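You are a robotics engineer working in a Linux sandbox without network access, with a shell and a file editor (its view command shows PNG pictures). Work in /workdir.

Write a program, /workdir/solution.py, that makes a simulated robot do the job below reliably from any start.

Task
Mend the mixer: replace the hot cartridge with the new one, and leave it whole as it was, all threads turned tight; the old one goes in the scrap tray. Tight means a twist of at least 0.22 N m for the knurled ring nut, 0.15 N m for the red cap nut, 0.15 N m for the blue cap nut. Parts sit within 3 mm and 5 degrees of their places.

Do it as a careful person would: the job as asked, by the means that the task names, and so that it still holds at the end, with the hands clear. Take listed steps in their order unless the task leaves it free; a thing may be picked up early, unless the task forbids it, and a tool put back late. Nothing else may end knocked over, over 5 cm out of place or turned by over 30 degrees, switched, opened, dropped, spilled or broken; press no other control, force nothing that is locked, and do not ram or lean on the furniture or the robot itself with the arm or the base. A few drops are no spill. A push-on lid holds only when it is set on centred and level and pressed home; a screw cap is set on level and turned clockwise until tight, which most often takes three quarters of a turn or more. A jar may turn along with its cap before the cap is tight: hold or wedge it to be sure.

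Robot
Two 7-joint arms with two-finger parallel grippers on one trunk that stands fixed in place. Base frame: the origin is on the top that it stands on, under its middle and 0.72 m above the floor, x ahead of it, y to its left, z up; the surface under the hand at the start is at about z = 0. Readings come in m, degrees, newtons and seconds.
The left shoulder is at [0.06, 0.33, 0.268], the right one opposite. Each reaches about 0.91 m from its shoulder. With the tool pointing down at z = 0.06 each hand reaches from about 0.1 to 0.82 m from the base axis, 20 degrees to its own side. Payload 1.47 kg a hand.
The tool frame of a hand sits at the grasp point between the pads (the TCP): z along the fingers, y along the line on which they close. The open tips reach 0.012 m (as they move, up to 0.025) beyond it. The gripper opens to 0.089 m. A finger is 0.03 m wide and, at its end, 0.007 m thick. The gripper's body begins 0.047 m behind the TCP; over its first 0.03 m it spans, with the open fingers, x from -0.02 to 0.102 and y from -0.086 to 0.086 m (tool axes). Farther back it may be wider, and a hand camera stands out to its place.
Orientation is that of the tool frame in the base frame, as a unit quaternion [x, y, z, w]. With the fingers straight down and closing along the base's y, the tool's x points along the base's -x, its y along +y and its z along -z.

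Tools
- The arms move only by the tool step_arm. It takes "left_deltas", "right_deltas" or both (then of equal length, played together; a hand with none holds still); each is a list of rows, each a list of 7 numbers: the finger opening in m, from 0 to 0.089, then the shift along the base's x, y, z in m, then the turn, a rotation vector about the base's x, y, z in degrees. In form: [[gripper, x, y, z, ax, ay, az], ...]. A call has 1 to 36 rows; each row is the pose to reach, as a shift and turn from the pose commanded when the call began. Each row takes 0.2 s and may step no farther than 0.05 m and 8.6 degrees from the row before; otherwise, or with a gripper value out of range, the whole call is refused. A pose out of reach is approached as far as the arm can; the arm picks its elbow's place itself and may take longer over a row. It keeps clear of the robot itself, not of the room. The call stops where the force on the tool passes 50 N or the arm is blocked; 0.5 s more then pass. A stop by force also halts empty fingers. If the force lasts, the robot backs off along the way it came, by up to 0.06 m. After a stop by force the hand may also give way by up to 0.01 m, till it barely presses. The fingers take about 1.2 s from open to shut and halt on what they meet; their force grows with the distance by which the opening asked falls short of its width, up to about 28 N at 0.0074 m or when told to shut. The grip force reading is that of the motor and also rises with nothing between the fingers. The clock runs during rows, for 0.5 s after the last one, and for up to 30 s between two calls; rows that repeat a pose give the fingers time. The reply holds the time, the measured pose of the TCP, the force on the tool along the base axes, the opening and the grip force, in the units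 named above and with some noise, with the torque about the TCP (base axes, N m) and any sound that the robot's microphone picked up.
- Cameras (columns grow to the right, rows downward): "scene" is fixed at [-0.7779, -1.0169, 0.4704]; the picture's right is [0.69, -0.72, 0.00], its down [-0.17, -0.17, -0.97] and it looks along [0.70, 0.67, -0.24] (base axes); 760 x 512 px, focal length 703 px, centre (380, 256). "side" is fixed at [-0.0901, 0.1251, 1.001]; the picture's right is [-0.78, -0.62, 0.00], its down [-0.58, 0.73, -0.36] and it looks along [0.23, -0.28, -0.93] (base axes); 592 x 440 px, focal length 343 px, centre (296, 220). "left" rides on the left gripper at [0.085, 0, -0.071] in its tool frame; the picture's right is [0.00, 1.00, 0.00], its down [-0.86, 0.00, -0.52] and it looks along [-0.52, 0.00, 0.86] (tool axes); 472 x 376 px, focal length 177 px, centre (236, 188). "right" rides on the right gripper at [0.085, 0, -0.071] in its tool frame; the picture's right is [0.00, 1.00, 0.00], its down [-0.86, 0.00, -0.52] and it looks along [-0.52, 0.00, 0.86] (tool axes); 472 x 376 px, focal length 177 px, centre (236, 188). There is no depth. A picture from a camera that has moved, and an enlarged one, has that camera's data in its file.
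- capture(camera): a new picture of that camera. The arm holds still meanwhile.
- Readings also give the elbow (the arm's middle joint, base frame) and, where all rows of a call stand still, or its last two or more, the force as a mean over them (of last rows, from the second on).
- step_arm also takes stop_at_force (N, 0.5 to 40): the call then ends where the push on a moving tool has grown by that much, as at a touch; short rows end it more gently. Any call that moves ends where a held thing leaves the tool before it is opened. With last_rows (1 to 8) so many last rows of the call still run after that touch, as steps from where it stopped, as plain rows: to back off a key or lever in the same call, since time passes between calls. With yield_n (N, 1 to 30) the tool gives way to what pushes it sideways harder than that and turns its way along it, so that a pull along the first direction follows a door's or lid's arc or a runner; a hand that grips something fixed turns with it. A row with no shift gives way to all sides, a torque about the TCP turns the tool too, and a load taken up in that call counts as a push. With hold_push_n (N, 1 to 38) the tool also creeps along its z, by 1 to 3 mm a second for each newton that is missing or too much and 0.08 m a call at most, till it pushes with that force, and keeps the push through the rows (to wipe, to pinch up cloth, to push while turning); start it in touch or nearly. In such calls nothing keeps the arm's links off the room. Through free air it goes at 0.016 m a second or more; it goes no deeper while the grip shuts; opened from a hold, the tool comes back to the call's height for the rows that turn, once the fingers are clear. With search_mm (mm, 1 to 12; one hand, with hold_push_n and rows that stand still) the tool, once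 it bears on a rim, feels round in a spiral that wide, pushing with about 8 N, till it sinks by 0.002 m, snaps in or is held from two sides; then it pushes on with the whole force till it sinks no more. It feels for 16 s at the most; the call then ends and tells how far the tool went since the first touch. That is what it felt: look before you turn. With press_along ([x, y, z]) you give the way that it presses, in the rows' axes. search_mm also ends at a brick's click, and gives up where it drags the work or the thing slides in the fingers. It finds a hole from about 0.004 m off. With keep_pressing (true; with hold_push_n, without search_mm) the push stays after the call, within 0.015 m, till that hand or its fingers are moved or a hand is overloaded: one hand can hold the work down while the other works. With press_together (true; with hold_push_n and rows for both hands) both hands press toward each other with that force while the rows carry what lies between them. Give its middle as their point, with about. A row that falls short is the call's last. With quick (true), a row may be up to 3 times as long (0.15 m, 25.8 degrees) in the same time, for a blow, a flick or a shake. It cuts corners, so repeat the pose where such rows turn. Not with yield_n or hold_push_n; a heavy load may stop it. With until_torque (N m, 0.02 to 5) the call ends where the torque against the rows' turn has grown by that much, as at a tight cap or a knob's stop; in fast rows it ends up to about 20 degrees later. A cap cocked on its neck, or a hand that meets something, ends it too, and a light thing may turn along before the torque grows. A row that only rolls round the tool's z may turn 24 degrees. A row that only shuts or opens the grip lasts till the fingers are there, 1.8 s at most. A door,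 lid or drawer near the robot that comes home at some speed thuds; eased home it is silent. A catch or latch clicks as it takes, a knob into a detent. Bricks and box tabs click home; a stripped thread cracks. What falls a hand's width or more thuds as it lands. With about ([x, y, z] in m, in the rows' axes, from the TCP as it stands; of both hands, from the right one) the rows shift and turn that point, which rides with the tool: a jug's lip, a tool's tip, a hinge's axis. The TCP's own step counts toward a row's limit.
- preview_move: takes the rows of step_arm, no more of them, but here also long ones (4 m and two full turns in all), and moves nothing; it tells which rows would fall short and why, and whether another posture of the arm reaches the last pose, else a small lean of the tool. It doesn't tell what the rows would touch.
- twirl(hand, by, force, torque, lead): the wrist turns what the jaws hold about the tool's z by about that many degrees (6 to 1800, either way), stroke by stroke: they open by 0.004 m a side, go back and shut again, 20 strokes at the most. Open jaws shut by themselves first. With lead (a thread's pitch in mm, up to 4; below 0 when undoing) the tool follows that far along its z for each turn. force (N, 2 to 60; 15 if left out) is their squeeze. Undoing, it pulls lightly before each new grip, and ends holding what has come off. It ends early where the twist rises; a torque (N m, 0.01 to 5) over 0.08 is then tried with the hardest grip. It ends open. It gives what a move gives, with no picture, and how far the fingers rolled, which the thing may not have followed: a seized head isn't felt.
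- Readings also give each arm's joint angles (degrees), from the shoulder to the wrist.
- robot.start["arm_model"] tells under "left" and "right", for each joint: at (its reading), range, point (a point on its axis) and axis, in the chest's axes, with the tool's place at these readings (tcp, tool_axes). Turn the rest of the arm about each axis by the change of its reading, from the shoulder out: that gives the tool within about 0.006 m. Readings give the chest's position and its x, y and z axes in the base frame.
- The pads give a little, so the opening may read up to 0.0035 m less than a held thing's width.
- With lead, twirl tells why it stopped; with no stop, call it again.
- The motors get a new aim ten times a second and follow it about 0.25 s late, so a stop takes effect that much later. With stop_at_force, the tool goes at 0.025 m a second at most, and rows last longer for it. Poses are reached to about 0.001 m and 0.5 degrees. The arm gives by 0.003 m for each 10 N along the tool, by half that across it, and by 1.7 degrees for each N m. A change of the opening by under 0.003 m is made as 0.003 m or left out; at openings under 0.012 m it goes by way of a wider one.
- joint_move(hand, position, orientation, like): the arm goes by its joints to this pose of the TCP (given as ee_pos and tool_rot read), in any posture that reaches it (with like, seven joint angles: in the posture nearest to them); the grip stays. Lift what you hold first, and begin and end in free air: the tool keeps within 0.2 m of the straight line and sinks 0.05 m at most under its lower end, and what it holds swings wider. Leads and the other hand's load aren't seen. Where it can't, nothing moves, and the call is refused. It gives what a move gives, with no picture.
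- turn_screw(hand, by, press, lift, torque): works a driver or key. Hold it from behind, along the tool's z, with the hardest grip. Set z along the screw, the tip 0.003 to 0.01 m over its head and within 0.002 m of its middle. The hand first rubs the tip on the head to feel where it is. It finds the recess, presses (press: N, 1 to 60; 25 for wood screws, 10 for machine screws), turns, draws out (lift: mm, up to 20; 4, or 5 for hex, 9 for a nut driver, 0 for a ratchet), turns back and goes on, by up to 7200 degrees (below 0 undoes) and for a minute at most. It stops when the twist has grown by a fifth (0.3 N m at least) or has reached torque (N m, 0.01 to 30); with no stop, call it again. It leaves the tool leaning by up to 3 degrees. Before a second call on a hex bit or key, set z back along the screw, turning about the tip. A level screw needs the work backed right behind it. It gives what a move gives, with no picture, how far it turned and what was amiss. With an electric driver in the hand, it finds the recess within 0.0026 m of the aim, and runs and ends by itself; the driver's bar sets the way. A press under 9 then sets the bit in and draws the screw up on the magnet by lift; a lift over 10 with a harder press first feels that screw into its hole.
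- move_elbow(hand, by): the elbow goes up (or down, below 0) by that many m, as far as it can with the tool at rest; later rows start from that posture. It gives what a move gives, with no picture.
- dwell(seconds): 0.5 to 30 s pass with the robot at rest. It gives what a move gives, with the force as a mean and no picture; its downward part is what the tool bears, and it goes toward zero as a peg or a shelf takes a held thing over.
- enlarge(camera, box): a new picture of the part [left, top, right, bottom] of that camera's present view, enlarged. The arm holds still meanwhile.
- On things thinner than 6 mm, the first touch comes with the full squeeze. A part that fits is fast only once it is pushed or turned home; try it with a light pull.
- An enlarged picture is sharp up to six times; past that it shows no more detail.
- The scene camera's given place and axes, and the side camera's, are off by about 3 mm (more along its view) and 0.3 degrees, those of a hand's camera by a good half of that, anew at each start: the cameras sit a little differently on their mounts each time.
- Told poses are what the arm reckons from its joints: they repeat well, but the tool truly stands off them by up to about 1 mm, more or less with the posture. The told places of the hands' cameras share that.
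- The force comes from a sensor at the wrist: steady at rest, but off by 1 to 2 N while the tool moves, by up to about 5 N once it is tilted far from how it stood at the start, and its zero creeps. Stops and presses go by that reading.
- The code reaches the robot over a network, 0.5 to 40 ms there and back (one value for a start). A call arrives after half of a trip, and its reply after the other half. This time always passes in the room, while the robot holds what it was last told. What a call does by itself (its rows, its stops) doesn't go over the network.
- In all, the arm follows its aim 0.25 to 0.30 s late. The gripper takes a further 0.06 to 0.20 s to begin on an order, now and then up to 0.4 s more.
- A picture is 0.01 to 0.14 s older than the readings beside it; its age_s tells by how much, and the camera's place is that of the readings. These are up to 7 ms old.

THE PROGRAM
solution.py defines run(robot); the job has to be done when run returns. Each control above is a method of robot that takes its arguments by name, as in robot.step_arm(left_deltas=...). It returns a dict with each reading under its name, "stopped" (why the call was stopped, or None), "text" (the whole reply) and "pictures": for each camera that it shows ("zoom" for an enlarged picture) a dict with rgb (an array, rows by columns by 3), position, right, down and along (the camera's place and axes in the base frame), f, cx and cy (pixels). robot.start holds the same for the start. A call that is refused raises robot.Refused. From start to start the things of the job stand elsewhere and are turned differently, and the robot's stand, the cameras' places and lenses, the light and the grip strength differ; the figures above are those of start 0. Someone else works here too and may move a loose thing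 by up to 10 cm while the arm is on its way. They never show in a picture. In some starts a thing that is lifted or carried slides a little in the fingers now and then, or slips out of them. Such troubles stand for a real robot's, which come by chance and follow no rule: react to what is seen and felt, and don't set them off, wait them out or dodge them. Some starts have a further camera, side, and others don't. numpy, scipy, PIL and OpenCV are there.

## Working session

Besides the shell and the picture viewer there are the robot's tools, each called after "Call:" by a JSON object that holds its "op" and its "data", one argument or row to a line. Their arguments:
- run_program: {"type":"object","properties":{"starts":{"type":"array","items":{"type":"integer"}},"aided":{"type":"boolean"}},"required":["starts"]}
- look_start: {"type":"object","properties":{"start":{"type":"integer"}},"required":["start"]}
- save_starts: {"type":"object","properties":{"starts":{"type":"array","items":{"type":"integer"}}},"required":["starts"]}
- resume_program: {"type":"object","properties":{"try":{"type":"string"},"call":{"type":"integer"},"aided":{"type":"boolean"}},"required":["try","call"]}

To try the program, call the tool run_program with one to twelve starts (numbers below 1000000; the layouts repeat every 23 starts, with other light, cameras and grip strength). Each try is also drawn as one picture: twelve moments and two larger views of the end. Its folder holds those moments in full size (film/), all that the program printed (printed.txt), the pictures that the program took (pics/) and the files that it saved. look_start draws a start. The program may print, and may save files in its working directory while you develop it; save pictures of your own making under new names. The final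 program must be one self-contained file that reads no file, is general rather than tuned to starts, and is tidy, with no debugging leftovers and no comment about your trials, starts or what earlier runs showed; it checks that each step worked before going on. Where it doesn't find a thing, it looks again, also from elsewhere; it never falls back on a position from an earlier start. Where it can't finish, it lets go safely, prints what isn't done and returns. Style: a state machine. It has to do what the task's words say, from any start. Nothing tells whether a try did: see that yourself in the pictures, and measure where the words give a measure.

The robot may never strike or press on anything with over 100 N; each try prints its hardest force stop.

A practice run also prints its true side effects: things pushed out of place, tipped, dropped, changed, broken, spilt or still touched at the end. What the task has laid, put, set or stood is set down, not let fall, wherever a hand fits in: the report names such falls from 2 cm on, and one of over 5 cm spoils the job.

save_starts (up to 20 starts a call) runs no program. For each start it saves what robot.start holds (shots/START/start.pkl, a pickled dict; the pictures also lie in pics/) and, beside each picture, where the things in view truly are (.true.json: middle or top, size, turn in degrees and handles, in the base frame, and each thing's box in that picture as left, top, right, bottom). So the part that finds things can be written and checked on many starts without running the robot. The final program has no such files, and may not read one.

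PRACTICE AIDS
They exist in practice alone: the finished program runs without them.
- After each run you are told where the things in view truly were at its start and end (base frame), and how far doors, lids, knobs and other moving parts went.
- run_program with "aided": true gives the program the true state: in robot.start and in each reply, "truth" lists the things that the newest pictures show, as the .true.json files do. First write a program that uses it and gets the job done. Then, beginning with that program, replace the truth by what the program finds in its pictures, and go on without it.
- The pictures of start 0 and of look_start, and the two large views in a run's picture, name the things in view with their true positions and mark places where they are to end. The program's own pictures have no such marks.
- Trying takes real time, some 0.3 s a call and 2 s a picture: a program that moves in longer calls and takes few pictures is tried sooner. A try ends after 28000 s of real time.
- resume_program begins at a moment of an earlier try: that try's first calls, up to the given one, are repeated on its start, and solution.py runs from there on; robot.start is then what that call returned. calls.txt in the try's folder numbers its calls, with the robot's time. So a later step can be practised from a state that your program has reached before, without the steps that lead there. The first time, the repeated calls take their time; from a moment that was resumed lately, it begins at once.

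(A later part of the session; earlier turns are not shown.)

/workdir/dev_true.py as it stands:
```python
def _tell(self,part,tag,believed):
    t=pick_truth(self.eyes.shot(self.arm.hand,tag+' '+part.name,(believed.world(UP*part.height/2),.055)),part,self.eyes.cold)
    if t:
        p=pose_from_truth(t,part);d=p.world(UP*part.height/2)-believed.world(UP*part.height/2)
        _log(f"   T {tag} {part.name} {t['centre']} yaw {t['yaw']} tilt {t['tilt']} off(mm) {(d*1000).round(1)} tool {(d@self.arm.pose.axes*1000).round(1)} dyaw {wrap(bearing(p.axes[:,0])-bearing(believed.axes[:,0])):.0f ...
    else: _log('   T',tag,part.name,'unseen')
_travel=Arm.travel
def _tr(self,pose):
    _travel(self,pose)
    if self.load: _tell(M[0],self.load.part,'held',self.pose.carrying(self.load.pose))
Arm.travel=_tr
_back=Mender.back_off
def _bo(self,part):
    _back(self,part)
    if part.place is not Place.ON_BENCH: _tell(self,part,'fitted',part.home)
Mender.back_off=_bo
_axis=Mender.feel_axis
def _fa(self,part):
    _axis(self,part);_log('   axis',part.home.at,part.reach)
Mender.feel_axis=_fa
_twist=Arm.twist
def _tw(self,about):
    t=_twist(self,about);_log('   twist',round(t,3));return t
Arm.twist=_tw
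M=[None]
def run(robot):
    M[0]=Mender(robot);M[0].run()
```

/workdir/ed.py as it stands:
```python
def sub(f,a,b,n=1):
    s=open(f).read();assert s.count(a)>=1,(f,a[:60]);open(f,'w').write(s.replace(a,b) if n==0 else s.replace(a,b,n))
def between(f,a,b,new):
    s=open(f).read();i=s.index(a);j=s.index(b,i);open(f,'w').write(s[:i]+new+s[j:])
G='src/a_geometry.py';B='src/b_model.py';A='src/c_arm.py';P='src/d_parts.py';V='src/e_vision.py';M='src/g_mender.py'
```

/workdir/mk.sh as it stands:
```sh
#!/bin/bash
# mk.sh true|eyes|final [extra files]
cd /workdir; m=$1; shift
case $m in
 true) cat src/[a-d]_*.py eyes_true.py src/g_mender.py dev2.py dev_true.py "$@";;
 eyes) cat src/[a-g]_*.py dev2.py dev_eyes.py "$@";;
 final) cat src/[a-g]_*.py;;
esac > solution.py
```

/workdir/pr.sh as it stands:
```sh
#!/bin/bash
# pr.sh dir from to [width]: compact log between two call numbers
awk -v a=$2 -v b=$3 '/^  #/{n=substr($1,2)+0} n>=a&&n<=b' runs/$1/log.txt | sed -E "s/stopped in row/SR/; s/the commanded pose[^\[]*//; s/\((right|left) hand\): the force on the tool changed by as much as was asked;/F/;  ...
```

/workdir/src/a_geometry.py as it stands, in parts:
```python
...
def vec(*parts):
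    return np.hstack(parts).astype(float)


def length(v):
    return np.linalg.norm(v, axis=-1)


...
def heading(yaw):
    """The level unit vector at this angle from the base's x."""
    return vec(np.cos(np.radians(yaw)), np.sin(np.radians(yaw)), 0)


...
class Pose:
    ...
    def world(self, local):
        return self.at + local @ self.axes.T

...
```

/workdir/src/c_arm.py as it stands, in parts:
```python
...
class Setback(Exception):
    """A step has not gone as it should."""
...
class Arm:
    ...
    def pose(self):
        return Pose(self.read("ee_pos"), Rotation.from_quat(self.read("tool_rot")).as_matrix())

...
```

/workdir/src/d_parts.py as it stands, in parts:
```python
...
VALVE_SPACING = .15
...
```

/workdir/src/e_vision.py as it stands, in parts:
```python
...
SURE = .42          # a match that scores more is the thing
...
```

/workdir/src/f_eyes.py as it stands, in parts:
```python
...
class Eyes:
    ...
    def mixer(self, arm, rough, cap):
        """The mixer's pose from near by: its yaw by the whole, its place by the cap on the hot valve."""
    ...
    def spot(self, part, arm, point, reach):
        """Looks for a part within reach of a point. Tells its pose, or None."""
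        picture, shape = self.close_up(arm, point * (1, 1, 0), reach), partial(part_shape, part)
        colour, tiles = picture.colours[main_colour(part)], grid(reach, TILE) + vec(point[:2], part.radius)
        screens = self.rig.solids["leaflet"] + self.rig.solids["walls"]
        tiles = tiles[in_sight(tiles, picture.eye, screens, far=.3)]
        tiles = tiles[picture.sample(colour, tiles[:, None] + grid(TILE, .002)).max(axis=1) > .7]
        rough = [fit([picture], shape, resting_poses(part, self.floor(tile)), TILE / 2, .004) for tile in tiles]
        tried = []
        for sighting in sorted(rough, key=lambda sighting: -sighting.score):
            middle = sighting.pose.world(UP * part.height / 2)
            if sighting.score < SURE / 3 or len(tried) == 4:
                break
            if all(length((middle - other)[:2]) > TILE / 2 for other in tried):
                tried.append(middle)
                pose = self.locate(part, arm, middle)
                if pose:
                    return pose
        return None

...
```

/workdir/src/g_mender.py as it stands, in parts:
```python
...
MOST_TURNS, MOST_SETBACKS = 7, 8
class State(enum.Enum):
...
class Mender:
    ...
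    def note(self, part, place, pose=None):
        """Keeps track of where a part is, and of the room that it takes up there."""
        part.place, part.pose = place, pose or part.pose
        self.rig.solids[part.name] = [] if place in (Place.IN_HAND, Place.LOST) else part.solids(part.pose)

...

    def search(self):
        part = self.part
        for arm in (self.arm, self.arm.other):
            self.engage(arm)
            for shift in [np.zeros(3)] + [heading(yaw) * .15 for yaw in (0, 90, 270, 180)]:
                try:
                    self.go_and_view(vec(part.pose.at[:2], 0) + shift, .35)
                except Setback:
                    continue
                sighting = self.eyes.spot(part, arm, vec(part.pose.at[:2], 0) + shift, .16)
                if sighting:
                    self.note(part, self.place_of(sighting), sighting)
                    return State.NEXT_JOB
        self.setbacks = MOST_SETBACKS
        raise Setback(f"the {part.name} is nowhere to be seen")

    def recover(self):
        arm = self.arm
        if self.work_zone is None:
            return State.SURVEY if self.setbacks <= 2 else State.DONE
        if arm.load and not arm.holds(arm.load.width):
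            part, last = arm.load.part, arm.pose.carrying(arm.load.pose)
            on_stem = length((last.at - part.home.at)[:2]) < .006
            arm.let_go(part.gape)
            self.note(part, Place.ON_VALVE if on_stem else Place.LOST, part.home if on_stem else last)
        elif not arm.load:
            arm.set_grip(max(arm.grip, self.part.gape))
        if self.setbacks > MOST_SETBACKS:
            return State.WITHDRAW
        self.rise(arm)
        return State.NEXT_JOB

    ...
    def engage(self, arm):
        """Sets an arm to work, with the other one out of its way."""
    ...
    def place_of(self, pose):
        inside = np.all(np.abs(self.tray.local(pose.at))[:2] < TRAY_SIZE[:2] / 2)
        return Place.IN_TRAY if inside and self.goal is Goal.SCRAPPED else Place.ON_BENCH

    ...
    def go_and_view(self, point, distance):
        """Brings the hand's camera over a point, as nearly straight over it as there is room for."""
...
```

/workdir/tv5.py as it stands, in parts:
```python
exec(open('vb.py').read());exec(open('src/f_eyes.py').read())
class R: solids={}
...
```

View /workdir/v/a.png

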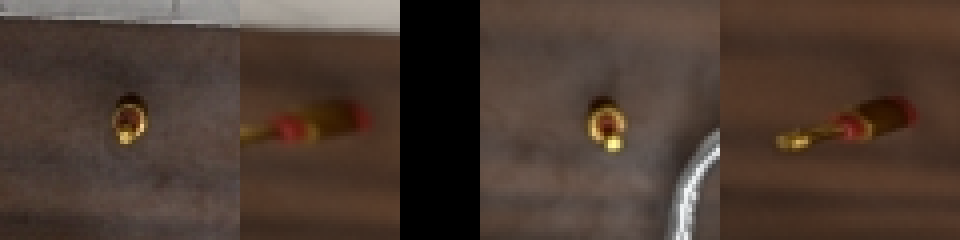

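```bash
cd /workdir && cat > t7.py <<'E'
from ed import *
F='src/f_eyes.py'
sub(F,"if sighting.score < SURE / 3 or len(tried) == 4:","if sighting.score < SURE / 6 or len(tried) == 5:")
between(M,"    def search(self):","    def recover(self):",'''    def search(self):
        """Looks for a lost part: near where it was last, and then all over the bench."""
        part = self.part
        last = vec(part.pose.at[:2], 0)
        near = [last + heading(yaw) * shift for shift in (0, .15) for yaw in range(0, 360 if shift else 1, 90)]
        far = [self.mixer.world(vec(x, y - VALVE_SPACING / 2, 0)) for x in (0, .22, .44) for y in np.linspace(-.54, .54, 5)]
        for points in (near, sorted(far, key=lambda point: length(point - last))):
            for arm in (self.arm, self.arm.other):
                self.engage(arm)
                for point in points:
                    try:
                        self.go_and_view(point, .3)
                    except Setback:
                        continue
                    sighting = self.eyes.spot(part, arm, point, .16)
                    if sighting:
                        self.note(part, self.place_of(sighting), sighting)
                        return State.NEXT_JOB
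        self.setbacks = MOST_SETBACKS
        raise Setback(f"the {part.name} is nowhere to be seen")

''')
E
python3 t7.py && ./mk.sh eyes && python3 -c "import solution"
```

```text
(no output)
```

Call:
{"op": "run_program", "data": {
  "starts": [48,49,50,51,55,64],
  "aided": true
}}

```text
start 48: the program ran to its end; ended at 1012 s after 473 calls; force stops 0; side effects: none; picture: runs/029_start48/film.png
truly, at the start (base frame, m): new cartridge middle [0.223, 0.264, 0.039], turned -115.0 degrees; chrome shroud middle [0.065, 0.225, 0.062], turned -90.0 degrees; tap lever middle [0.043, 0.225, 0.089], turned -90.0 degrees; chrome shroud middle [0.065, 0.075, 0.062], turned -90.0 degrees; tap lever middle [0.043, 0.075, 0.089], turned -90.0 degrees; red cap nut middle [0.065, 0.225, 0.106], turned -90.0 degrees; blue cap nut middle [0.065, 0.075, 0.106], turned -90.0 degrees; scrap top [0.235, -0.15, 0.004], turned -90.0 degrees; leaflet middle [0.38, 0.167, 0.133], turned -88.0 degrees; scrap tray middle [0.235, -0.15, 0.015], turned -90.0 degrees
truly, at the end (base frame, m): new cartridge middle [0.065, 0.225, 0.069], turned -119.0 degrees; chrome shroud middle [0.065, 0.225, 0.062], turned 168.0 degrees; tap lever middle [0.044, 0.225, 0.089], turned -91.0 degrees; chrome shroud middle [0.065, 0.075, 0.062], turned -90.0 degrees; tap lever middle [0.043, 0.075, 0.089], turned -90.0 degrees; red cap nut middle [0.065, 0.225, 0.106], turned 74.0 degrees; blue cap nut middle [0.065, 0.075, 0.106], turned -90.0 degrees; hot cartridge middle [0.247, -0.157, 0.014], turned -135.0 degrees; scrap top [0.235, -0.15, 0.004], turned -90.0 degrees; scrap tray middle [0.235, -0.15, 0.015], turned -90.0 degrees
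PICK_UP: the fingers did not close on the red cap nut
PICK_UP: the red cap nut is not where it was
The mixer is mended.

start 49: the program ran to its end; ended at 942 s after 428 calls; force stops 0; side effects: none; picture: runs/029_start49/film.png
truly, at the start (base frame, m): new cartridge middle [0.245, 0.274, 0.039], turned 83.0 degrees; chrome shroud middle [0.065, 0.225, 0.062], turned -90.0 degrees; tap lever middle [0.043, 0.225, 0.089], turned -90.0 degrees; chrome shroud middle [0.065, 0.075, 0.062], turned -90.0 degrees; tap lever middle [0.043, 0.075, 0.089], turned -90.0 degrees; red cap nut middle [0.065, 0.225, 0.106], turned -90.0 degrees; blue cap nut middle [0.065, 0.075, 0.106], turned -90.0 degrees; scrap top [0.235, -0.15, 0.004], turned -90.0 degrees; leaflet middle [0.391, 0.244, 0.133], turned -92.0 degrees; scrap tray middle [0.235, -0.15, 0.015], turned -90.0 degrees
truly, at the end (base frame, m): new cartridge middle [0.065, 0.225, 0.069], turned 87.0 degrees; chrome shroud middle [0.066, 0.225, 0.062], turned 169.0 degrees; tap lever middle [0.044, 0.225, 0.089], turned -91.0 degrees; chrome shroud middle [0.065, 0.075, 0.062], turned -90.0 degrees; tap lever middle [0.043, 0.075, 0.089], turned -90.0 degrees; red cap nut middle [0.065, 0.225, 0.106], turned 62.0 degrees; blue cap nut middle [0.065, 0.075, 0.106], turned -90.0 degrees; hot cartridge middle [0.245, -0.155, 0.014], turned -135.0 degrees; scrap top [0.235, -0.15, 0.004], turned -90.0 degrees; scrap tray middle [0.235, -0.15, 0.015], turned -90.0 degrees
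The mixer is mended.

start 50: the program ran to its end; ended at 583 s after 283 calls; force stops 0; side effects: none; picture: runs/029_start50/film.png
truly, at the start (base frame, m): new cartridge middle [0.382, 0.403, 0.039], turned -113.0 degrees; chrome shroud middle [0.065, 0.225, 0.062], turned -90.0 degrees; tap lever middle [0.043, 0.225, 0.089], turned -90.0 degrees; chrome shroud middle [0.065, 0.075, 0.062], turned -90.0 degrees; tap lever middle [0.043, 0.075, 0.089], turned -90.0 degrees; red cap nut middle [0.065, 0.225, 0.106], turned -90.0 degrees; blue cap nut middle [0.065, 0.075, 0.106], turned -90.0 degrees; scrap top [0.235, -0.15, 0.004], turned -90.0 degrees; leaflet middle [0.424, 0.103, 0.133], turned -91.0 degrees; scrap tray middle [0.235, -0.15, 0.015], turned -90.0 degrees
truly, at the end (base frame, m): new cartridge middle [0.065, 0.225, 0.069], turned -36.0 degrees; chrome shroud middle [0.395, -0.203, 0.018], turned -105.0 degrees; tap lever middle [0.178, 0.295, 0.009], turned -73.0 degrees; chrome shroud middle [0.065, 0.075, 0.062], turned -90.0 degrees; tap lever middle [0.043, 0.075, 0.089], turned -90.0 degrees; knurled ring nut middle [0.357, -0.239, 0.019], turned 99.0 degrees; red cap nut middle [0.199, 0.223, 0.008], turned 64.0 degrees; blue cap nut middle [0.065, 0.075, 0.106], turned -90.0 degrees; hot cartridge middle [0.246, -0.155, 0.014], turned -135.0 degrees; scrap top [0.235, -0.15, 0.004], turned -90.0 degrees; scrap tray middle [0.235, -0.15, 0.015], turned -90.0 degrees
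FIT: the ring nut slipped from the fingers
PICK_UP: neither hand gets at the ring nut
PICK_UP: neither hand gets at the ring nut
PICK_UP: neither hand gets at the ring nut
PICK_UP: neither hand gets at the ring nut
PICK_UP: neither hand gets at the ring nut
PICK_UP: neither hand gets at the ring nut
PICK_UP: neither hand gets at the ring nut
PICK_UP: neither hand gets at the ring nut
Not done: fit the ring nut, which is on the bench.
Not done: fit the shroud, which is on the bench.
Not done: fit the lever, which is on the bench.
Not done: straighten the lever, which is on the bench.
Not done: fit the red cap nut, which is on the bench.
Not done: straighten the lever, which is on the bench.

start 51: the program ran to its end; ended at 816 s after 372 calls; force stops 0; side effects: none; picture: runs/029_start51/film.png
truly, at the start (base frame, m): new cartridge middle [0.127, 0.038, 0.039], turned -157.0 degrees; chrome shroud middle [0.065, -0.075, 0.062], turned -90.0 degrees; tap lever middle [0.043, -0.075, 0.089], turned -90.0 degrees; chrome shroud middle [0.065, -0.225, 0.062], turned -90.0 degrees; tap lever middle [0.043, -0.225, 0.089], turned -90.0 degrees; red cap nut middle [0.065, -0.075, 0.106], turned -90.0 degrees; blue cap nut middle [0.065, -0.225, 0.106], turned -90.0 degrees; scrap top [0.235, -0.45, 0.004], turned -90.0 degrees; leaflet middle [0.372, -0.143, 0.133], turned -88.0 degrees; scrap tray middle [0.235, -0.45, 0.015], turned -90.0 degrees
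truly, at the end (base frame, m): new cartridge middle [0.065, -0.075, 0.069], turned -24.0 degrees; chrome shroud middle [0.064, -0.076, 0.062], turned -60.0 degrees; tap lever middle [0.043, -0.075, 0.089], turned -91.0 degrees; chrome shroud middle [0.065, -0.225, 0.062], turned -90.0 degrees; tap lever middle [0.043, -0.225, 0.089], turned -90.0 degrees; red cap nut middle [0.065, -0.075, 0.106], turned 175.0 degrees; blue cap nut middle [0.065, -0.225, 0.106], turned -90.0 degrees; hot cartridge middle [0.24, -0.459, 0.014], turned -165.0 degrees; scrap top [0.235, -0.45, 0.004], turned -90.0 degrees
SURVEY: the mixer, the tray and the leaflet are not all to be seen
The mixer is mended.

start 55: the program ran to its end; ended at 1045 s after 498 calls; force stops 0; side effects: none; picture: runs/029_start55/film.png
truly, at the start (base frame, m): new cartridge middle [0.178, 0.217, 0.01], turned -10.0 degrees; chrome shroud middle [0.065, 0.225, 0.062], turned -90.0 degrees; tap lever middle [0.043, 0.225, 0.089], turned -90.0 degrees; chrome shroud middle [0.065, 0.075, 0.062], turned -90.0 degrees; tap lever middle [0.043, 0.075, 0.089], turned -90.0 degrees; red cap nut middle [0.065, 0.225, 0.106], turned -90.0 degrees; blue cap nut middle [0.065, 0.075, 0.106], turned -90.0 degrees; scrap top [0.235, -0.15, 0.004], turned -90.0 degrees; leaflet middle [0.411, 0.046, 0.133], turned -90.0 degrees; scrap tray middle [0.235, -0.15, 0.015], turned -90.0 degrees
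truly, at the end (base frame, m): new cartridge middle [0.065, 0.225, 0.069], turned 28.0 degrees; chrome shroud middle [0.066, 0.225, 0.062], turned -84.0 degrees; tap lever middle [0.043, 0.227, 0.089], turned -92.0 degrees; chrome shroud middle [0.065, 0.075, 0.062], turned -90.0 degrees; tap lever middle [0.043, 0.075, 0.089], turned -90.0 degrees; red cap nut middle [0.065, 0.225, 0.106], turned 67.0 degrees; blue cap nut middle [0.065, 0.075, 0.106], turned -90.0 degrees; hot cartridge middle [0.245, -0.157, 0.014], turned -135.0 degrees; scrap top [0.235, -0.15, 0.004], turned -90.0 degrees; scrap tray middle [0.235, -0.15, 0.015], turned -90.0 degrees
PICK_UP: the fingers met something on their way to the new cartridge
The mixer is mended.

start 64: the program ran to its end; ended at 1029 s after 470 calls; force stops 0; side effects: none; picture: runs/029_start64/film.png
truly, at the start (base frame, m): new cartridge middle [0.172, 0.378, 0.01], turned -88.0 degrees; chrome shroud middle [0.065, 0.225, 0.062], turned -90.0 degrees; tap lever middle [0.043, 0.225, 0.089], turned -90.0 degrees; chrome shroud middle [0.065, 0.075, 0.062], turned -90.0 degrees; tap lever middle [0.043, 0.075, 0.089], turned -90.0 degrees; red cap nut middle [0.065, 0.225, 0.106], turned -90.0 degrees; blue cap nut middle [0.065, 0.075, 0.106], turned -90.0 degrees; scrap top [0.235, -0.15, 0.004], turned -90.0 degrees; leaflet middle [0.389, 0.265, 0.133], turned -103.0 degrees; scrap tray middle [0.235, -0.15, 0.015], turned -90.0 degrees
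truly, at the end (base frame, m): new cartridge middle [0.065, 0.225, 0.069], turned 162.0 degrees; chrome shroud middle [0.066, 0.225, 0.062], turned -126.0 degrees; tap lever middle [0.044, 0.226, 0.089], turned -91.0 degrees; chrome shroud middle [0.065, 0.075, 0.062], turned -90.0 degrees; tap lever middle [0.043, 0.075, 0.089], turned -90.0 degrees; red cap nut middle [0.065, 0.225, 0.106], turned 44.0 degrees; blue cap nut middle [0.065, 0.075, 0.106], turned -90.0 degrees; hot cartridge middle [0.244, -0.155, 0.014], turned -135.0 degrees; scrap top [0.235, -0.15, 0.004], turned -90.0 degrees; scrap tray middle [0.235, -0.15, 0.015], turned -90.0 degrees
The mixer is mended.
```

```bash
cd /workdir && for s in 48 50; do echo == $s; grep -E '^(@|!!|   E)' runs/029_start$s/log.txt | cut -c1-215 | sed -E 's/ +/ /g' | grep -vE '^@ (unscrew|lift_off|set_down)' ; done
```

```text
== 48
@ survey new cartridge call 0 t=0.0 cpu=0
 E survey ['[0.067 0.2212 0. ] x-0.2 z[0. 0. 1.]', '[ 0.2348 -0.1548 0. ] x0.1 z[0. 0. 1.]', '[0.2824 0.1652 0. ] x2.1 z[0. 0. 1.]', '[0.235 0.4487 0. ] x1.0 z[0. 0. 1.]'] score 0.49 
 E locate new cartridge [0.2235 0.2653 0. ] x0.0 z[0. 0. 1.] score 0.68 TRUE [0.223, 0.264, 0.039] yaw -115.0 tilt 0 err [0.5 1.3 0. ]
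 E spot new cartridge [0.2235 0.2653 0. ] x0.0 z[0. 0. 1.] score 0.68 TRUE [0.223, 0.264, 0.039] yaw -115.0 tilt 0 err [0.5 1.3 0. ]
 E mixer red cap nut [0.0661 0.2218 0. ] x-0.0 z[0. 0. 1.] score 0.77 TRUE [0.065, 0.225, 0.106] yaw -90.0 tilt 0 err [ 2. -3.8 -8. ]
@ gauge red cap nut call 24 t=31.6 cpu=14
 E correct None score 0.77 
 E locate red cap nut [ 0.3605 -0.121 0. ] x0.0 z[0. 0. 1.] score 0.66 TRUE [0.36, -0.121, 0.008] yaw 38.0 tilt 0 err [0.5 0. 0. ]
 E locate lever [ 0.3617 -0.2007 0. ] x105.2 z[0. 0. 1.] score 0.80 TRUE [0.355, -0.179, 0.009] yaw -165.0 tilt 0 err [ 1. -0.5 0. ]
 E locate shroud [ 0.4415 -0.1595 0. ] x0.0 z[0. 0. 1.] score 0.79 TRUE [0.441, -0.16, 0.018] yaw -167.0 tilt 0 err [0.5 0.5 0. ]
 E locate ring nut [ 0.2612 -0.301 0. ] x0.0 z[0. 0. 1.] score 0.65 TRUE [0.26, -0.3, 0.013] yaw 65.0 tilt 0 err [ 1.2 -1. 0. ]
@ scrap old cartridge call 220 t=514.0 cpu=34
 E tray [ 0.2378 -0.1483 0. ] x-0.1 z[0. 0. 1.] score 0.73 
 E in_tray old cartridge True score 0.73 TRUE [0.247, -0.157, 0.014] yaw -135.0 tilt 90 err [-181.7 381.6 16. ]
@ pick_up new cartridge call 232 t=529.0 cpu=35
 E locate new cartridge [0.2235 0.2643 0. ] x0.0 z[0. 0. 1.] score 0.75 TRUE [0.223, 0.264, 0.039] yaw -115.0 tilt 0 err [0.5 0.3 0. ]
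 E locate new cartridge [0.2247 0.2628 0. ] x0.0 z[0. 0. 1.] score 0.53 TRUE [0.223, 0.264, 0.039] yaw -115.0 tilt 0 err [ 1.7 -1.2 0. ]
@ fit new cartridge call 240 t=542.8 cpu=36
@ pick_up ring nut call 255 t=560.9 cpu=37
 E locate ring nut [ 0.261 -0.301 0. ] x0.0 z[0. 0. 1.] score 0.65 TRUE [0.26, -0.3, 0.013] yaw 65.0 tilt 0 err [ 1. -1. 0.]
 E locate ring nut [ 0.2632 -0.301 0. ] x0.0 z[0. 0. 1.] score 0.57 TRUE [0.26, -0.3, 0.013] yaw 65.0 tilt 0 err [ 3.2 -1. 0. ]
@ fit ring nut call 264 t=578.0 cpu=37
@ tighten ring nut call 269 t=589.3 cpu=38
@ pick_up shroud call 322 t=740.2 cpu=38
 E locate shroud [ 0.4417 -0.1597 0. ] x0.0 z[0. 0. 1.] score 0.76 TRUE [0.441, -0.16, 0.018] yaw -167.0 tilt 0 err [0.7 0.3 0. ]
 E locate shroud [ 0.4437 -0.1605 0. ] x0.0 z[0. 0. 1.] score 0.65 TRUE [0.441, -0.16, 0.018] yaw -167.0 tilt 0 err [ 2.7 -0.5 0. ]
@ fit shroud call 331 t=754.3 cpu=40
@ pick_up lever call 353 t=786.2 cpu=43
 E locate lever [ 0.362 -0.2015 0. ] x105.6 z[0. 0. 1.] score 0.80 TRUE [0.355, -0.179, 0.009] yaw -165.0 tilt 0 err [ 1.1 -1.3 0. ]
 E locate lever [ 0.36 -0.2047 0. ] x101.0 z[0. 0. 1.] score 0.72 TRUE [0.355, -0.179, 0.009] yaw -165.0 tilt 0 err [ 0.8 -4.2 0. ]
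@ fit lever call 363 t=800.8 cpu=44
@ align lever call 372 t=816.9 cpu=46
 E rod_yaw lever 167.40728503951985 score 0.69 TRUE [0.045, 0.23, 0.089] yaw -103.0 tilt 0 err [20.2 -5.2 -9. ]
 E rod_yaw lever 178.51821259879958 score 0.64 TRUE [0.044, 0.225, 0.089] yaw -91.0 tilt 0 err [21.2 -0.2 -9. ]
@ pick_up red cap nut call 388 t=835.4 cpu=47
 E locate red cap nut [ 0.3605 -0.121 0. ] x0.0 z[0. 0. 1.] score 0.67 TRUE [0.36, -0.121, 0.008] yaw 38.0 tilt 0 err [0.5 0. 0. ]
 E locate red cap nut [ 0.3612 -0.1217 0. ] x0.0 z[0. 0. 1.] score 0.53 TRUE [0.36, -0.121, 0.008] yaw 38.0 tilt 0 err [ 1.2 -0.7 0. ]
!! PICK_UP: the fingers did not close on the red cap nut
@ recover red cap nut call 396 t=845.8 cpu=48
@ pick_up red cap nut call 399 t=849.1 cpu=48
 E locate red cap nut None score 0.01 TRUE [0.369, -0.206, 0.008] yaw 36.0 tilt 0 err [-303.8 430.8 90. ]
!! PICK_UP: the red cap nut is not where it was
@ recover red cap nut call 402 t=851.9 cpu=49
@ search red cap nut call 403 t=852.9 cpu=49
 E locate red cap nut [ 0.3692 -0.2045 0. ] x0.0 z[0. 0. 1.] score 0.70 TRUE [0.369, -0.206, 0.008] yaw 36.0 tilt 0 err [0.2 1.5 0. ]
 E spot red cap nut [ 0.3692 -0.2045 0. ] x0.0 z[0. 0. 1.] score 0.70 TRUE [0.369, -0.206, 0.008] yaw 36.0 tilt 0 err [0.2 1.5 0. ]
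@ pick_up red cap nut call 406 t=854.1 cpu=49
 E locate red cap nut [ 0.3692 -0.2062 0. ] x0.0 z[0. 0. 1.] score 0.70 TRUE [0.369, -0.206, 0.008] yaw 36.0 tilt 0 err [ 0.2 -0.2 0. ]
 E locate red cap nut [ 0.3697 -0.2085 0. ] x0.0 z[0. 0. 1.] score 0.54 TRUE [0.369, -0.206, 0.008] yaw 36.0 tilt 0 err [ 0.7 -2.5 0. ]
@ fit red cap nut call 414 t=865.0 cpu=50
@ tighten red cap nut call 420 t=875.9 cpu=53
@ align lever call 468 t=1006.0 cpu=53
 E rod_yaw lever 178.0 score 0.65 TRUE [0.044, 0.225, 0.089] yaw -91.0 tilt 0 err [21.2 -0.2 -9. ]
@ withdraw call 471 t=1008.4 cpu=53
!! The mixer is mended.
== 50
@ survey new cartridge call 0 t=0.0 cpu=0
 E survey ['[0.0662 0.2242 0. ] x-1.0 z[0. 0. 1.]', '[ 0.2337 -0.1531 0. ] x-0.4 z[0. 0. 1.]', '[0.3272 0.1011 0. ] x-1.2 z[0. 0. 1.]', '[0.236 0.4485 0. ] x-0.2 z[0. 0. 1.]'] score 0.49 
 E locate new cartridge [0.3827 0.4028 0. ] x0.0 z[0. 0. 1.] score 0.71 TRUE [0.382, 0.403, 0.039] yaw -113.0 tilt 0 err [ 0.7 -0.2 0. ]
 E spot new cartridge [0.3827 0.4028 0. ] x0.0 z[0. 0. 1.] score 0.71 TRUE [0.382, 0.403, 0.039] yaw -113.0 tilt 0 err [ 0.7 -0.2 0. ]
 E mixer red cap nut [0.0677 0.2248 0. ] x-0.3 z[0. 0. 1.] score 0.77 TRUE [0.065, 0.225, 0.106] yaw -90.0 tilt 0 err [ 1.2 -0.8 -8. ]
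@ gauge red cap nut call 24 t=30.6 cpu=13
 E correct None score 0.77 
 E locate red cap nut [0.1997 0.2228 0. ] x0.0 z[0. 0. 1.] score 0.78 TRUE [0.199, 0.223, 0.008] yaw 64.0 tilt 0 err [ 0.7 -0.2 0. ]
 E locate lever [0.2005 0.3008 0. ] x-164.3 z[0. 0. 1.] score 0.80 TRUE [0.178, 0.295, 0.009] yaw -73.0 tilt 0 err [ 1.3 -0.2 0. ]
 E locate shroud [ 0.36 -0.1992 0. ] x0.0 z[0. 0. 1.] score 0.89 TRUE [0.36, -0.199, 0.018] yaw -110.0 tilt 0 err [-0. -0.2 0. ]
 E locate ring nut [ 0.2425 -0.2997 0. ] x0.0 z[0. 0. 1.] score 0.68 TRUE [0.242, -0.3, 0.013] yaw 85.0 tilt 0 err [0.5 0.3 0. ]
@ scrap old cartridge call 220 t=495.6 cpu=24
 E tray [ 0.237 -0.1471 0. ] x-0.3 z[0. 0. 1.] score 0.74 
 E in_tray old cartridge True score 0.74 TRUE [0.246, -0.155, 0.014] yaw -135.0 tilt 90 err [-180. 379.7 16. ]
@ pick_up new cartridge call 233 t=510.8 cpu=25
 E locate new cartridge [0.3832 0.403 0. ] x0.0 z[0. 0. 1.] score 0.64 TRUE [0.382, 0.403, 0.039] yaw -113.0 tilt 0 err [1.2 0. 0. ]
 E locate new cartridge [0.3835 0.403 0. ] x0.0 z[0. 0. 1.] score 0.61 TRUE [0.382, 0.403, 0.039] yaw -113.0 tilt 0 err [1.5 0. 0. ]
@ fit new cartridge call 242 t=527.6 cpu=27
@ pick_up ring nut call 260 t=554.1 cpu=28
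 E locate ring nut [ 0.2425 -0.2997 0. ] x0.0 z[0. 0. 1.] score 0.68 TRUE [0.242, -0.3, 0.013] yaw 85.0 tilt 0 err [0.5 0.3 0. ]
 E locate ring nut [ 0.2425 -0.2997 0. ] x0.0 z[0. 0. 1.] score 0.69 TRUE [0.242, -0.3, 0.013] yaw 85.0 tilt 0 err [0.5 0.3 0. ]
@ fit ring nut call 269 t=568.8 cpu=29
!! FIT: the ring nut slipped from the fingers
@ recover ring nut call 270 t=571.1 cpu=29
@ search ring nut call 271 t=572.7 cpu=29
 E locate ring nut [ 0.3431 -0.2411 0.019 ] x160.8 z[0.99 0.17 0. ] score 0.72 TRUE [0.357, -0.239, 0.019] yaw 99.0 tilt 90 err [-1. 0. 0.]
 E spot ring nut [ 0.3431 -0.2411 0.019 ] x160.8 z[0.99 0.17 0. ] score 0.72 TRUE [0.357, -0.239, 0.019] yaw 99.0 tilt 90 err [-1. 0. 0.]
@ pick_up ring nut call 274 t=574.1 cpu=30
!! PICK_UP: neither hand gets at the ring nut
@ recover ring nut call 274 t=574.1 cpu=30
@ pick_up ring nut call 275 t=575.5 cpu=30
!! PICK_UP: neither hand gets at the ring nut
@ recover ring nut call 275 t=575.5 cpu=30
@ pick_up ring nut call 276 t=576.4 cpu=30
!! PICK_UP: neither hand gets at the ring nut
@ recover ring nut call 276 t=576.4 cpu=30
@ pick_up ring nut call 277 t=577.2 cpu=30
!! PICK_UP: neither hand gets at the ring nut
@ recover ring nut call 277 t=577.2 cpu=30
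@ pick_up ring nut call 278 t=578.0 cpu=30
!! PICK_UP: neither hand gets at the ring nut
@ recover ring nut call 278 t=578.0 cpu=30
@ pick_up ring nut call 279 t=578.8 cpu=30
!! PICK_UP: neither hand gets at the ring nut
@ recover ring nut call 279 t=578.8 cpu=30
@ pick_up ring nut call 280 t=579.6 cpu=30
!! PICK_UP: neither hand gets at the ring nut
@ recover ring nut call 280 t=579.6 cpu=30
@ pick_up ring nut call 281 t=580.5 cpu=30
!! PICK_UP: neither hand gets at the ring nut
@ recover ring nut call 281 t=580.5 cpu=31
@ withdraw ring nut call 282 t=581.3 cpu=31
!! Not done: fit the ring nut, which is on the bench.
!! Not done: fit the shroud, which is on the bench.
!! Not done: fit the lever, which is on the bench.
!! Not done: straighten the lever, which is on the bench.
!! Not done: fit the red cap nut, which is on the bench.
!! Not done: straighten the lever, which is on the bench.
```

View /workdir/runs/029_start50/film.png

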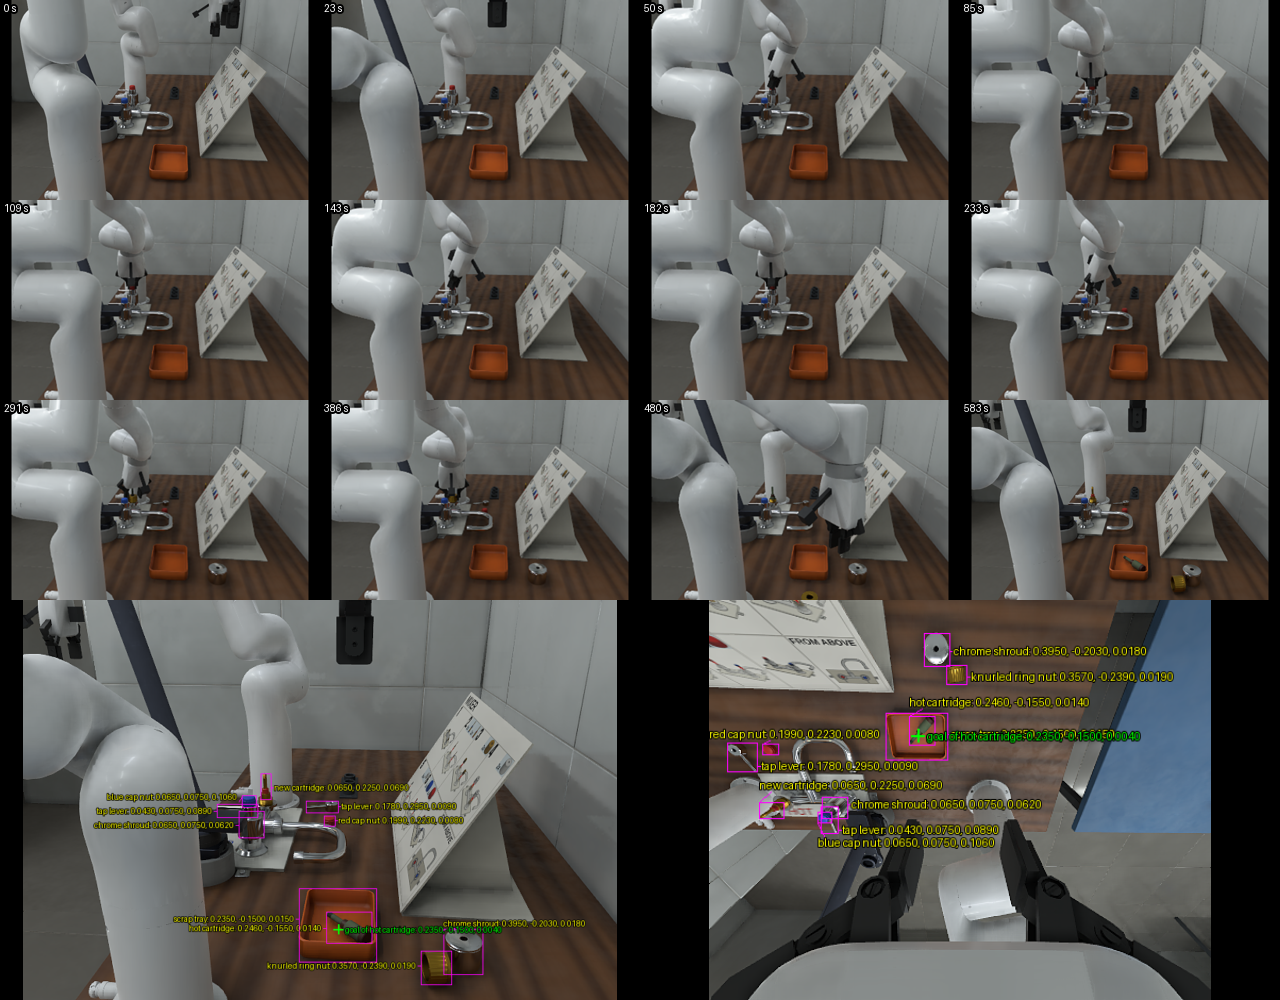

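```bash
cd /workdir && ./pr.sh 029_start50 265 274 260; ls runs/029_start50/pics | tail -5; echo; for s in 51 55 64 49; do echo == $s; grep -E '^(!!|   E (survey|rod|mixer))' runs/029_start$s/log.txt | cut -c1-215 | sed -E 's/ +/ /g'; done
```

```text
 #265 joint r t=562.5 p=[0.2497, -0.2994, 0.0818] F=[0.1, 0.7, -1.1] Mz=0.03 o=0.0515 g=0.0 
 E locate ring nut [ 0.2425 -0.2997 0. ] x0.0 z[0. 0. 1.] score 0.69 TRUE [0.242, -0.3, 0.013] yaw 85.0 tilt 0 err [0.5 0.3 0. ]
 #267 step_13 r t=565.9 p=[0.2501, -0.2995, 0.0319] F=[0.1, 0.8, -0.8] Mz=0.03 o=0.0515 g=0.1 {'stop_a': 5} 
 #268 step_1 r t=567.2 p=[0.2501, -0.2995, 0.0318] F=[0.2, 0.8, -0.5] Mz=0.03 o=0.0377 g=26.4 
 #269 step_5 r t=568.8 p=[0.2494, -0.2994, 0.0821] F=[0.2, 0.6, -2.1] Mz=0.02 o=0.0377 g=27.2 
@ fit ring nut call 269 t=568.8 cpu=29
 #270 joint r t=571.1 p=[0.3211, -0.1833, 0.1296] F=[0.1, 0.5, -1.0] Mz=0.01 o=0.0 g=14.6 stopped (right hand): the held thing left the tool; 
!! FIT: the ring nut slipped from the fingers
@ recover ring nut call 270 t=571.1 cpu=29
 #271 step_1 r t=572.7 p=[0.3211, -0.1834, 0.1296] F=[0.0, 0.7, -1.1] Mz=0.01 o=0.0515 g=0.0 
@ search ring nut call 271 t=572.7 cpu=29
 #272 joint r t=574.1 p=[0.2334, -0.1811, 0.2294] F=[-0.1, 0.5, -0.9] Mz=0.0 o=0.0515 g=0.0 
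 E locate ring nut [ 0.3431 -0.2411 0.019 ] x160.8 z[0.99 0.17 0. ] score 0.72 TRUE [0.357, -0.239, 0.019] yaw 99.0 tilt 90 err [-1. 0. 0.]
 E spot ring nut [ 0.3431 -0.2411 0.019 ] x160.8 z[0.99 0.17 0. ] score 0.72 TRUE [0.357, -0.239, 0.019] yaw 99.0 tilt 90 err [-1. 0. 0.]
@ pick_up ring nut call 274 t=574.1 cpu=30
!! PICK_UP: neither hand gets at the ring nut
@ recover ring nut call 274 t=574.1 cpu=30
311_zoom.png
318_zoom.json
318_zoom.png
319_zoom.json
319_zoom.png

== 51
 E survey ['[ 0.0673 -0.0738 0. ] x-0.0 z[0. 0. 1.]', 'None', '[ 0.2756 -0.1442 0. ] x1.8 z[0. 0. 1.]', '[0.2355 0.1495 0. ] x0.0 z[0. 0. 1.]'] score 0.64 
!! SURVEY: the mixer, the tray and the leaflet are not all to be seen
 E survey ['[ 0.0679 -0.0738 0. ] x-0.1 z[0. 0. 1.]', '[ 0.243 -0.4459 0. ] x-0.1 z[0. 0. 1.]', '[ 0.2754 -0.144 0. ] x1.9 z[0. 0. 1.]', '[0.236 0.15 0. ] x0.0 z[0. 0. 1.]'] score 0.65 
 E mixer red cap nut [ 0.0652 -0.0748 0. ] x0.3 z[0. 0. 1.] score 0.81 TRUE [0.065, -0.075, 0.106] yaw -90.0 tilt 0 err [ 2.9 1.2 -8. ]
 E rod_yaw lever 175.99012141732533 score 0.65 TRUE [0.043, -0.074, 0.089] yaw -93.0 tilt 0 err [21.7 -1. -9. ]
 E rod_yaw lever -177.12080614195446 score 0.65 TRUE [0.043, -0.076, 0.089] yaw -88.0 tilt 0 err [21.7 1. -9. ]
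 E rod_yaw lever 178.50833401612493 score 0.63 TRUE [0.043, -0.075, 0.089] yaw -90.0 tilt 0 err [21.7 0. -9. ]
 E rod_yaw lever 177.99012141732533 score 0.66 TRUE [0.043, -0.075, 0.089] yaw -91.0 tilt 0 err [21.7 0. -9. ]
!! The mixer is mended.
== 55
 E survey ['[0.0666 0.2235 0. ] x0.1 z[0. 0. 1.]', '[ 0.2362 -0.1503 0. ] x0.1 z[0. 0. 1.]', '[0.3143 0.0457 0. ] x-0.2 z[0. 0. 1.]', '[0.237 0.448 0. ] x0.2 z[0. 0. 1.]'] score 0.51 
 E mixer red cap nut [0.0669 0.2248 0. ] x0.1 z[0. 0. 1.] score 0.77 TRUE [0.065, 0.225, 0.106] yaw -90.0 tilt 0 err [ 1.6 -1.5 -8. ]
!! PICK_UP: the fingers met something on their way to the new cartridge
 E rod_yaw lever 178.39185044609522 score 0.64 TRUE [0.043, 0.226, 0.089] yaw -91.0 tilt 0 err [22.5 -1.4 -9. ]
 E rod_yaw lever 176.9100630448948 score 0.64 TRUE [0.043, 0.227, 0.089] yaw -92.0 tilt 0 err [22.5 -2.4 -9. ]
!! The mixer is mended.
== 64
 E survey ['[0.066 0.2235 0. ] x0.2 z[0. 0. 1.]', '[ 0.2352 -0.1469 0. ] x0.8 z[0. 0. 1.]', '[0.2938 0.2865 0. ] x-13.1 z[0. 0. 1.]', '[0.236 0.4477 0. ] x0.0 z[0. 0. 1.]'] score 0.49 
 E mixer red cap nut [0.0636 0.2219 0. ] x-0.1 z[0. 0. 1.] score 0.75 TRUE [0.065, 0.225, 0.106] yaw -90.0 tilt 0 err [ 1. -1.5 -8. ]
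 E rod_yaw lever 179.01543459342463 score 0.64 TRUE [0.044, 0.226, 0.089] yaw -91.0 tilt 0 err [20.1 -0.6 -9. ]
 E rod_yaw lever 178.49722199462502 score 0.66 TRUE [0.044, 0.226, 0.089] yaw -91.0 tilt 0 err [20.1 -0.6 -9. ]
!! The mixer is mended.
== 49
 E survey ['[0.0636 0.2232 0. ] x0.1 z[0. 0. 1.]', '[ 0.2436 -0.1544 0. ] x-1.8 z[0. 0. 1.]', '[0.2906 0.2456 0. ] x-1.9 z[0. 0. 1.]', '[0.2332 0.4447 0. ] x0.0 z[0. 0. 1.]'] score 0.48 
 E mixer red cap nut [0.0678 0.2286 0. ] x-0.3 z[0. 0. 1.] score 0.77 TRUE [0.065, 0.225, 0.106] yaw -90.0 tilt 0 err [-1.4 -1.8 -8. ]
 E rod_yaw lever 178.82444866171434 score 0.66 TRUE [0.044, 0.225, 0.089] yaw -91.0 tilt 0 err [21.2 -0.1 -9. ]
 E rod_yaw lever 178.52809118147425 score 0.66 TRUE [0.044, 0.225, 0.089] yaw -91.0 tilt 0 err [21.2 -0.1 -9. ]
!! The mixer is mended.
```

```bash
cd /workdir && grep -n 'met something' runs/029_start55/log.txt; awk '/^@ pick_up new/{c++} c>=1&&c<=3' runs/029_start55/log.txt | sed -E "s/stopped in row/SR/; s/the commanded pose[^\[]*//; s/ q=\[[^]]*\]//; s/ +/ /g" | cut -c1-190 | head -42; ls runs/029_start51/pics | head -30; head -c 600 runs/029_start51/looks.jsonl
```

```text
24:!! PICK_UP: the fingers met something on their way to the new cartridge
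@ pick_up new cartridge call 24 t=31.1 cpu=13
 #25 joint r t=34.6 p=[0.1368, 0.1408, 0.1384] F=[0.0, 0.0, 0.0] Mz=0.01 o=0.0888 g=0.1 
 E locate new cartridge [0.1721 0.1767 0.01 ] x-129.5 z[0.18 0.98 0. ] score 0.64 TRUE [0.178, 0.217, 0.01] yaw -10.0 tilt 90 err [ 1.2 -2. 0. ]
 #27 step_1 r t=37.0 p=[0.1366, 0.141, 0.1388] F=[0.0, 0.3, 0.1] Mz=0.01 o=0.0341 g=0.1 
 #28 joint r t=38.3 p=[0.2029, 0.1866, 0.104] F=[-0.1, 0.2, 0.2] Mz=-0.01 o=0.0341 g=0.1 
 #29 joint r t=40.2 p=[0.1854, 0.2491, 0.0818] F=[0.0, 0.4, 0.0] Mz=0.0 o=0.0341 g=0.1 
 E locate new cartridge [0.1726 0.1786 0.01 ] x-129.1 z[0.18 0.98 0. ] score 0.57 TRUE [0.178, 0.217, 0.01] yaw -10.0 tilt 90 err [1.5 0. 0. ]
 #31 step_13 r t=43.0 p=[0.1855, 0.2484, 0.0552] F=[0.2, 0.5, 0.1] Mz=-0.01 o=0.0341 g=0.1 {'stop_a': 5} 
!! PICK_UP: the fingers met something on their way to the new cartridge
@ recover new cartridge call 31 t=43.0 cpu=15
 #32 step_1 r t=43.8 p=[0.1855, 0.2484, 0.0554] F=[0.0, 0.6, 0.0] Mz=0.01 o=0.0341 g=0.0 
 #33 step_2 r t=44.8 p=[0.1853, 0.2486, 0.0702] F=[-0.1, 0.6, -0.3] Mz=0.0 o=0.0341 g=0.0 
 #34 step_2 r t=45.8 p=[0.1856, 0.2487, 0.0857] F=[0.0, 0.4, -0.2] Mz=0.0 o=0.0341 g=0.1 
 #35 step_2 r t=46.8 p=[0.1854, 0.2484, 0.1] F=[-0.1, 0.4, -0.2] Mz=0.0 o=0.0341 g=0.2 
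 #36 step_2 r t=47.8 p=[0.1855, 0.2491, 0.1156] F=[-0.1, 0.5, -0.1] Mz=0.0 o=0.0341 g=0.0 
 #37 step_2 r t=48.8 p=[0.1858, 0.2483, 0.13] F=[-0.2, 0.5, -0.3] Mz=0.02 o=0.0341 g=0.1 
@ pick_up new cartridge call 37 t=48.8 cpu=15
 #38 joint r t=51.7 p=[0.1645, 0.1333, 0.1391] F=[0.1, 0.2, -0.1] Mz=0.0 o=0.0341 g=0.1 
 E locate new cartridge [0.1726 0.1771 0.01 ] x-129.1 z[0.18 0.98 0. ] score 0.66 TRUE [0.178, 0.217, 0.01] yaw -10.0 tilt 90 err [ 1.5 -1.5 0. ]
 #40 step_1 r t=53.1 p=[0.1648, 0.1335, 0.1389] F=[0.1, 0.1, 0.0] Mz=0.0 o=0.0341 g=0.0 
 #41 joint r t=54.2 p=[0.1767, 0.1965, 0.0774] F=[0.1, 0.2, 0.0] Mz=0.01 o=0.0341 g=0.0 
 E locate new cartridge [0.1723 0.1782 0.01 ] x-129.5 z[0.18 0.98 0. ] score 0.56 TRUE [0.178, 0.217, 0.01] yaw -10.0 tilt 90 err [ 1.5 -0.5 0. ]
 #43 step_13 r t=57.9 p=[0.1761, 0.1958, 0.0276] F=[-0.1, 0.2, 0.2] Mz=0.0 o=0.0341 g=0.1 {'stop_a': 5} 
 #44 step_1 r t=59.2 p=[0.1761, 0.1958, 0.0276] F=[0.0, 0.0, 0.2] Mz=0.0 o=0.0196 g=27.5 
 #45 step_6 r t=61.0 p=[0.1758, 0.1955, 0.0777] F=[0.0, -0.1, -0.8] Mz=-0.01 o=0.0196 g=27.9 
@ set_down new cartridge call 45 t=61.0 cpu=16
 #46 joint r t=62.1 p=[0.1944, 0.2208, 0.0775] F=[0.1, -0.2, -0.6] Mz=0.0 o=0.0196 g=28.0 
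 #47 step_2 r t=63.0 p=[0.1945, 0.2204, 0.0474] F=[-0.1, 0.1, -0.6] Mz=0.01 o=0.0196 g=27.9 
 #48 step_7 r t=65.0 p=[0.1948, 0.2213, 0.0276] F=[0.1, -0.1, 0.4] Mz=0.01 o=0.0196 g=28.1 {'stop_a': 4} SR 7 (right hand): the force on the tool changed by as much as was asked; 
 #49 step_2 r t=66.0 p=[0.1948, 0.2211, 0.0276] F=[0.1, -0.3, 0.5] Mz=0.0 o=0.0196 g=27.5 {'stop_a': 4} SR 2 (right hand): the force on the tool changed by as much as was asked; 
 #50 step_1 r t=67.2 p=[0.1948, 0.2211, 0.0276] F=[0.1, 0.0, -0.1] Mz=0.0 o=0.0335 g=0.0 
 #51 step_3 r t=68.3 p=[0.1947, 0.2206, 0.0778] F=[0.0, 0.4, -0.1] Mz=0.0 o=0.0335 g=0.1 
 #52 joint r t=69.5 p=[0.1853, 0.1559, 0.1387] F=[0.0, 0.1, -0.2] Mz=0.0 o=0.0335 g=0.1 
 E locate new cartridge [0.1914 0.2023 0.01 ] x-133.9 z[0.26 0.97 0. ] score 0.68 TRUE [0.2, 0.241, 0.01] yaw -15.0 tilt 90 err [ 1.5 -1. 0. ]
@ pick_up new cartridge call 53 t=69.5 cpu=17
 #54 joint r t=71.0 p=[0.1869, 0.1565, 0.1386] F=[0.0, 0.1, -0.1] Mz=0.0 o=0.0335 g=0.1 
 E locate new cartridge [0.1917 0.2023 0.01 ] x-133.9 z[0.26 0.97 0. ] score 0.69 TRUE [0.2, 0.241, 0.01] yaw -15.0 tilt 90 err [ 1.7 -1. 0. ]
 #56 step_1 r t=72.3 p=[0.1869, 0.1566, 0.1387] F=[-0.1, 0.2, -0.1] Mz=0.01 o=0.0335 g=0.0 
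 #57 joint r t=74.3 p=[0.2095, 0.2705, 0.0809] F=[-0.1, 0.3, -0.4] Mz=0.01 o=0.0335 g=0.0 
 E locate new cartridge [0.1917 0.2043 0.01 ] x-133.9 z[0.26 0.97 0. ] score 0.59 TRUE [0.2, 0.241, 0.01] yaw -15.0 tilt 90 err [1.7 1. 0. ]
 #59 step_13 r t=78.1 p=[0.2099, 0.2699, 0.0303] F=[-0.2, 0.1, -0.2] Mz=0.01 o=0.0335 g=0.0 {'stop_a': 5} 
 #60 step_1 r t=79.5 p=[0.21, 0.2699, 0.0303] F=[-0.4, 0.1, -0.1] Mz=0.02 o=0.0075 g=27.9 
000_left.json
000_left.png
000_right.json
000_right.png
000_scene.json
000_scene.png
000_side.json
000_side.png
007_left.json
007_left.png
008_right.json
008_right.png
009_zoom.json
009_zoom.png
010_zoom.json
010_zoom.png
011_zoom.json
011_zoom.png
013_zoom.json
013_zoom.png
014_zoom.json
014_zoom.png
015_zoom.json
015_zoom.png
016_zoom.json
016_zoom.png
017_zoom.json
017_zoom.png
023_left.json
023_left.png
{"n": 6, "cam": "left", "zoom": false, "tag": "survey", "truth": [{"name": "new cartridge", "centre": [0.127, 0.038, 0.039], "size": [0.02, 0.02, 0.078], "yaw": -157.0, "tilt": 0, "foot_top_z": [0.0, 0.078]}, {"name": "chrome shroud", "centre": [0.065, -0.075, 0.062], "size": [0.046, 0.046, 0.036], "yaw": -90.0, "tilt": 0, "foot_top_z": [0.044, 0.08]}, {"name": "tap lever", "centre": [0.043, -0.075, 0.089], "size": [0.028, 0.072, 0.018], "yaw": -90.0, "tilt": 0, "foot_top_z": [0.08, 0.098]}, {"name": "chrome shroud", "centre": [0.065, -0.225, 0.062], "size": [0.046, 0.046, 0.036], "yaw": -90.0
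```

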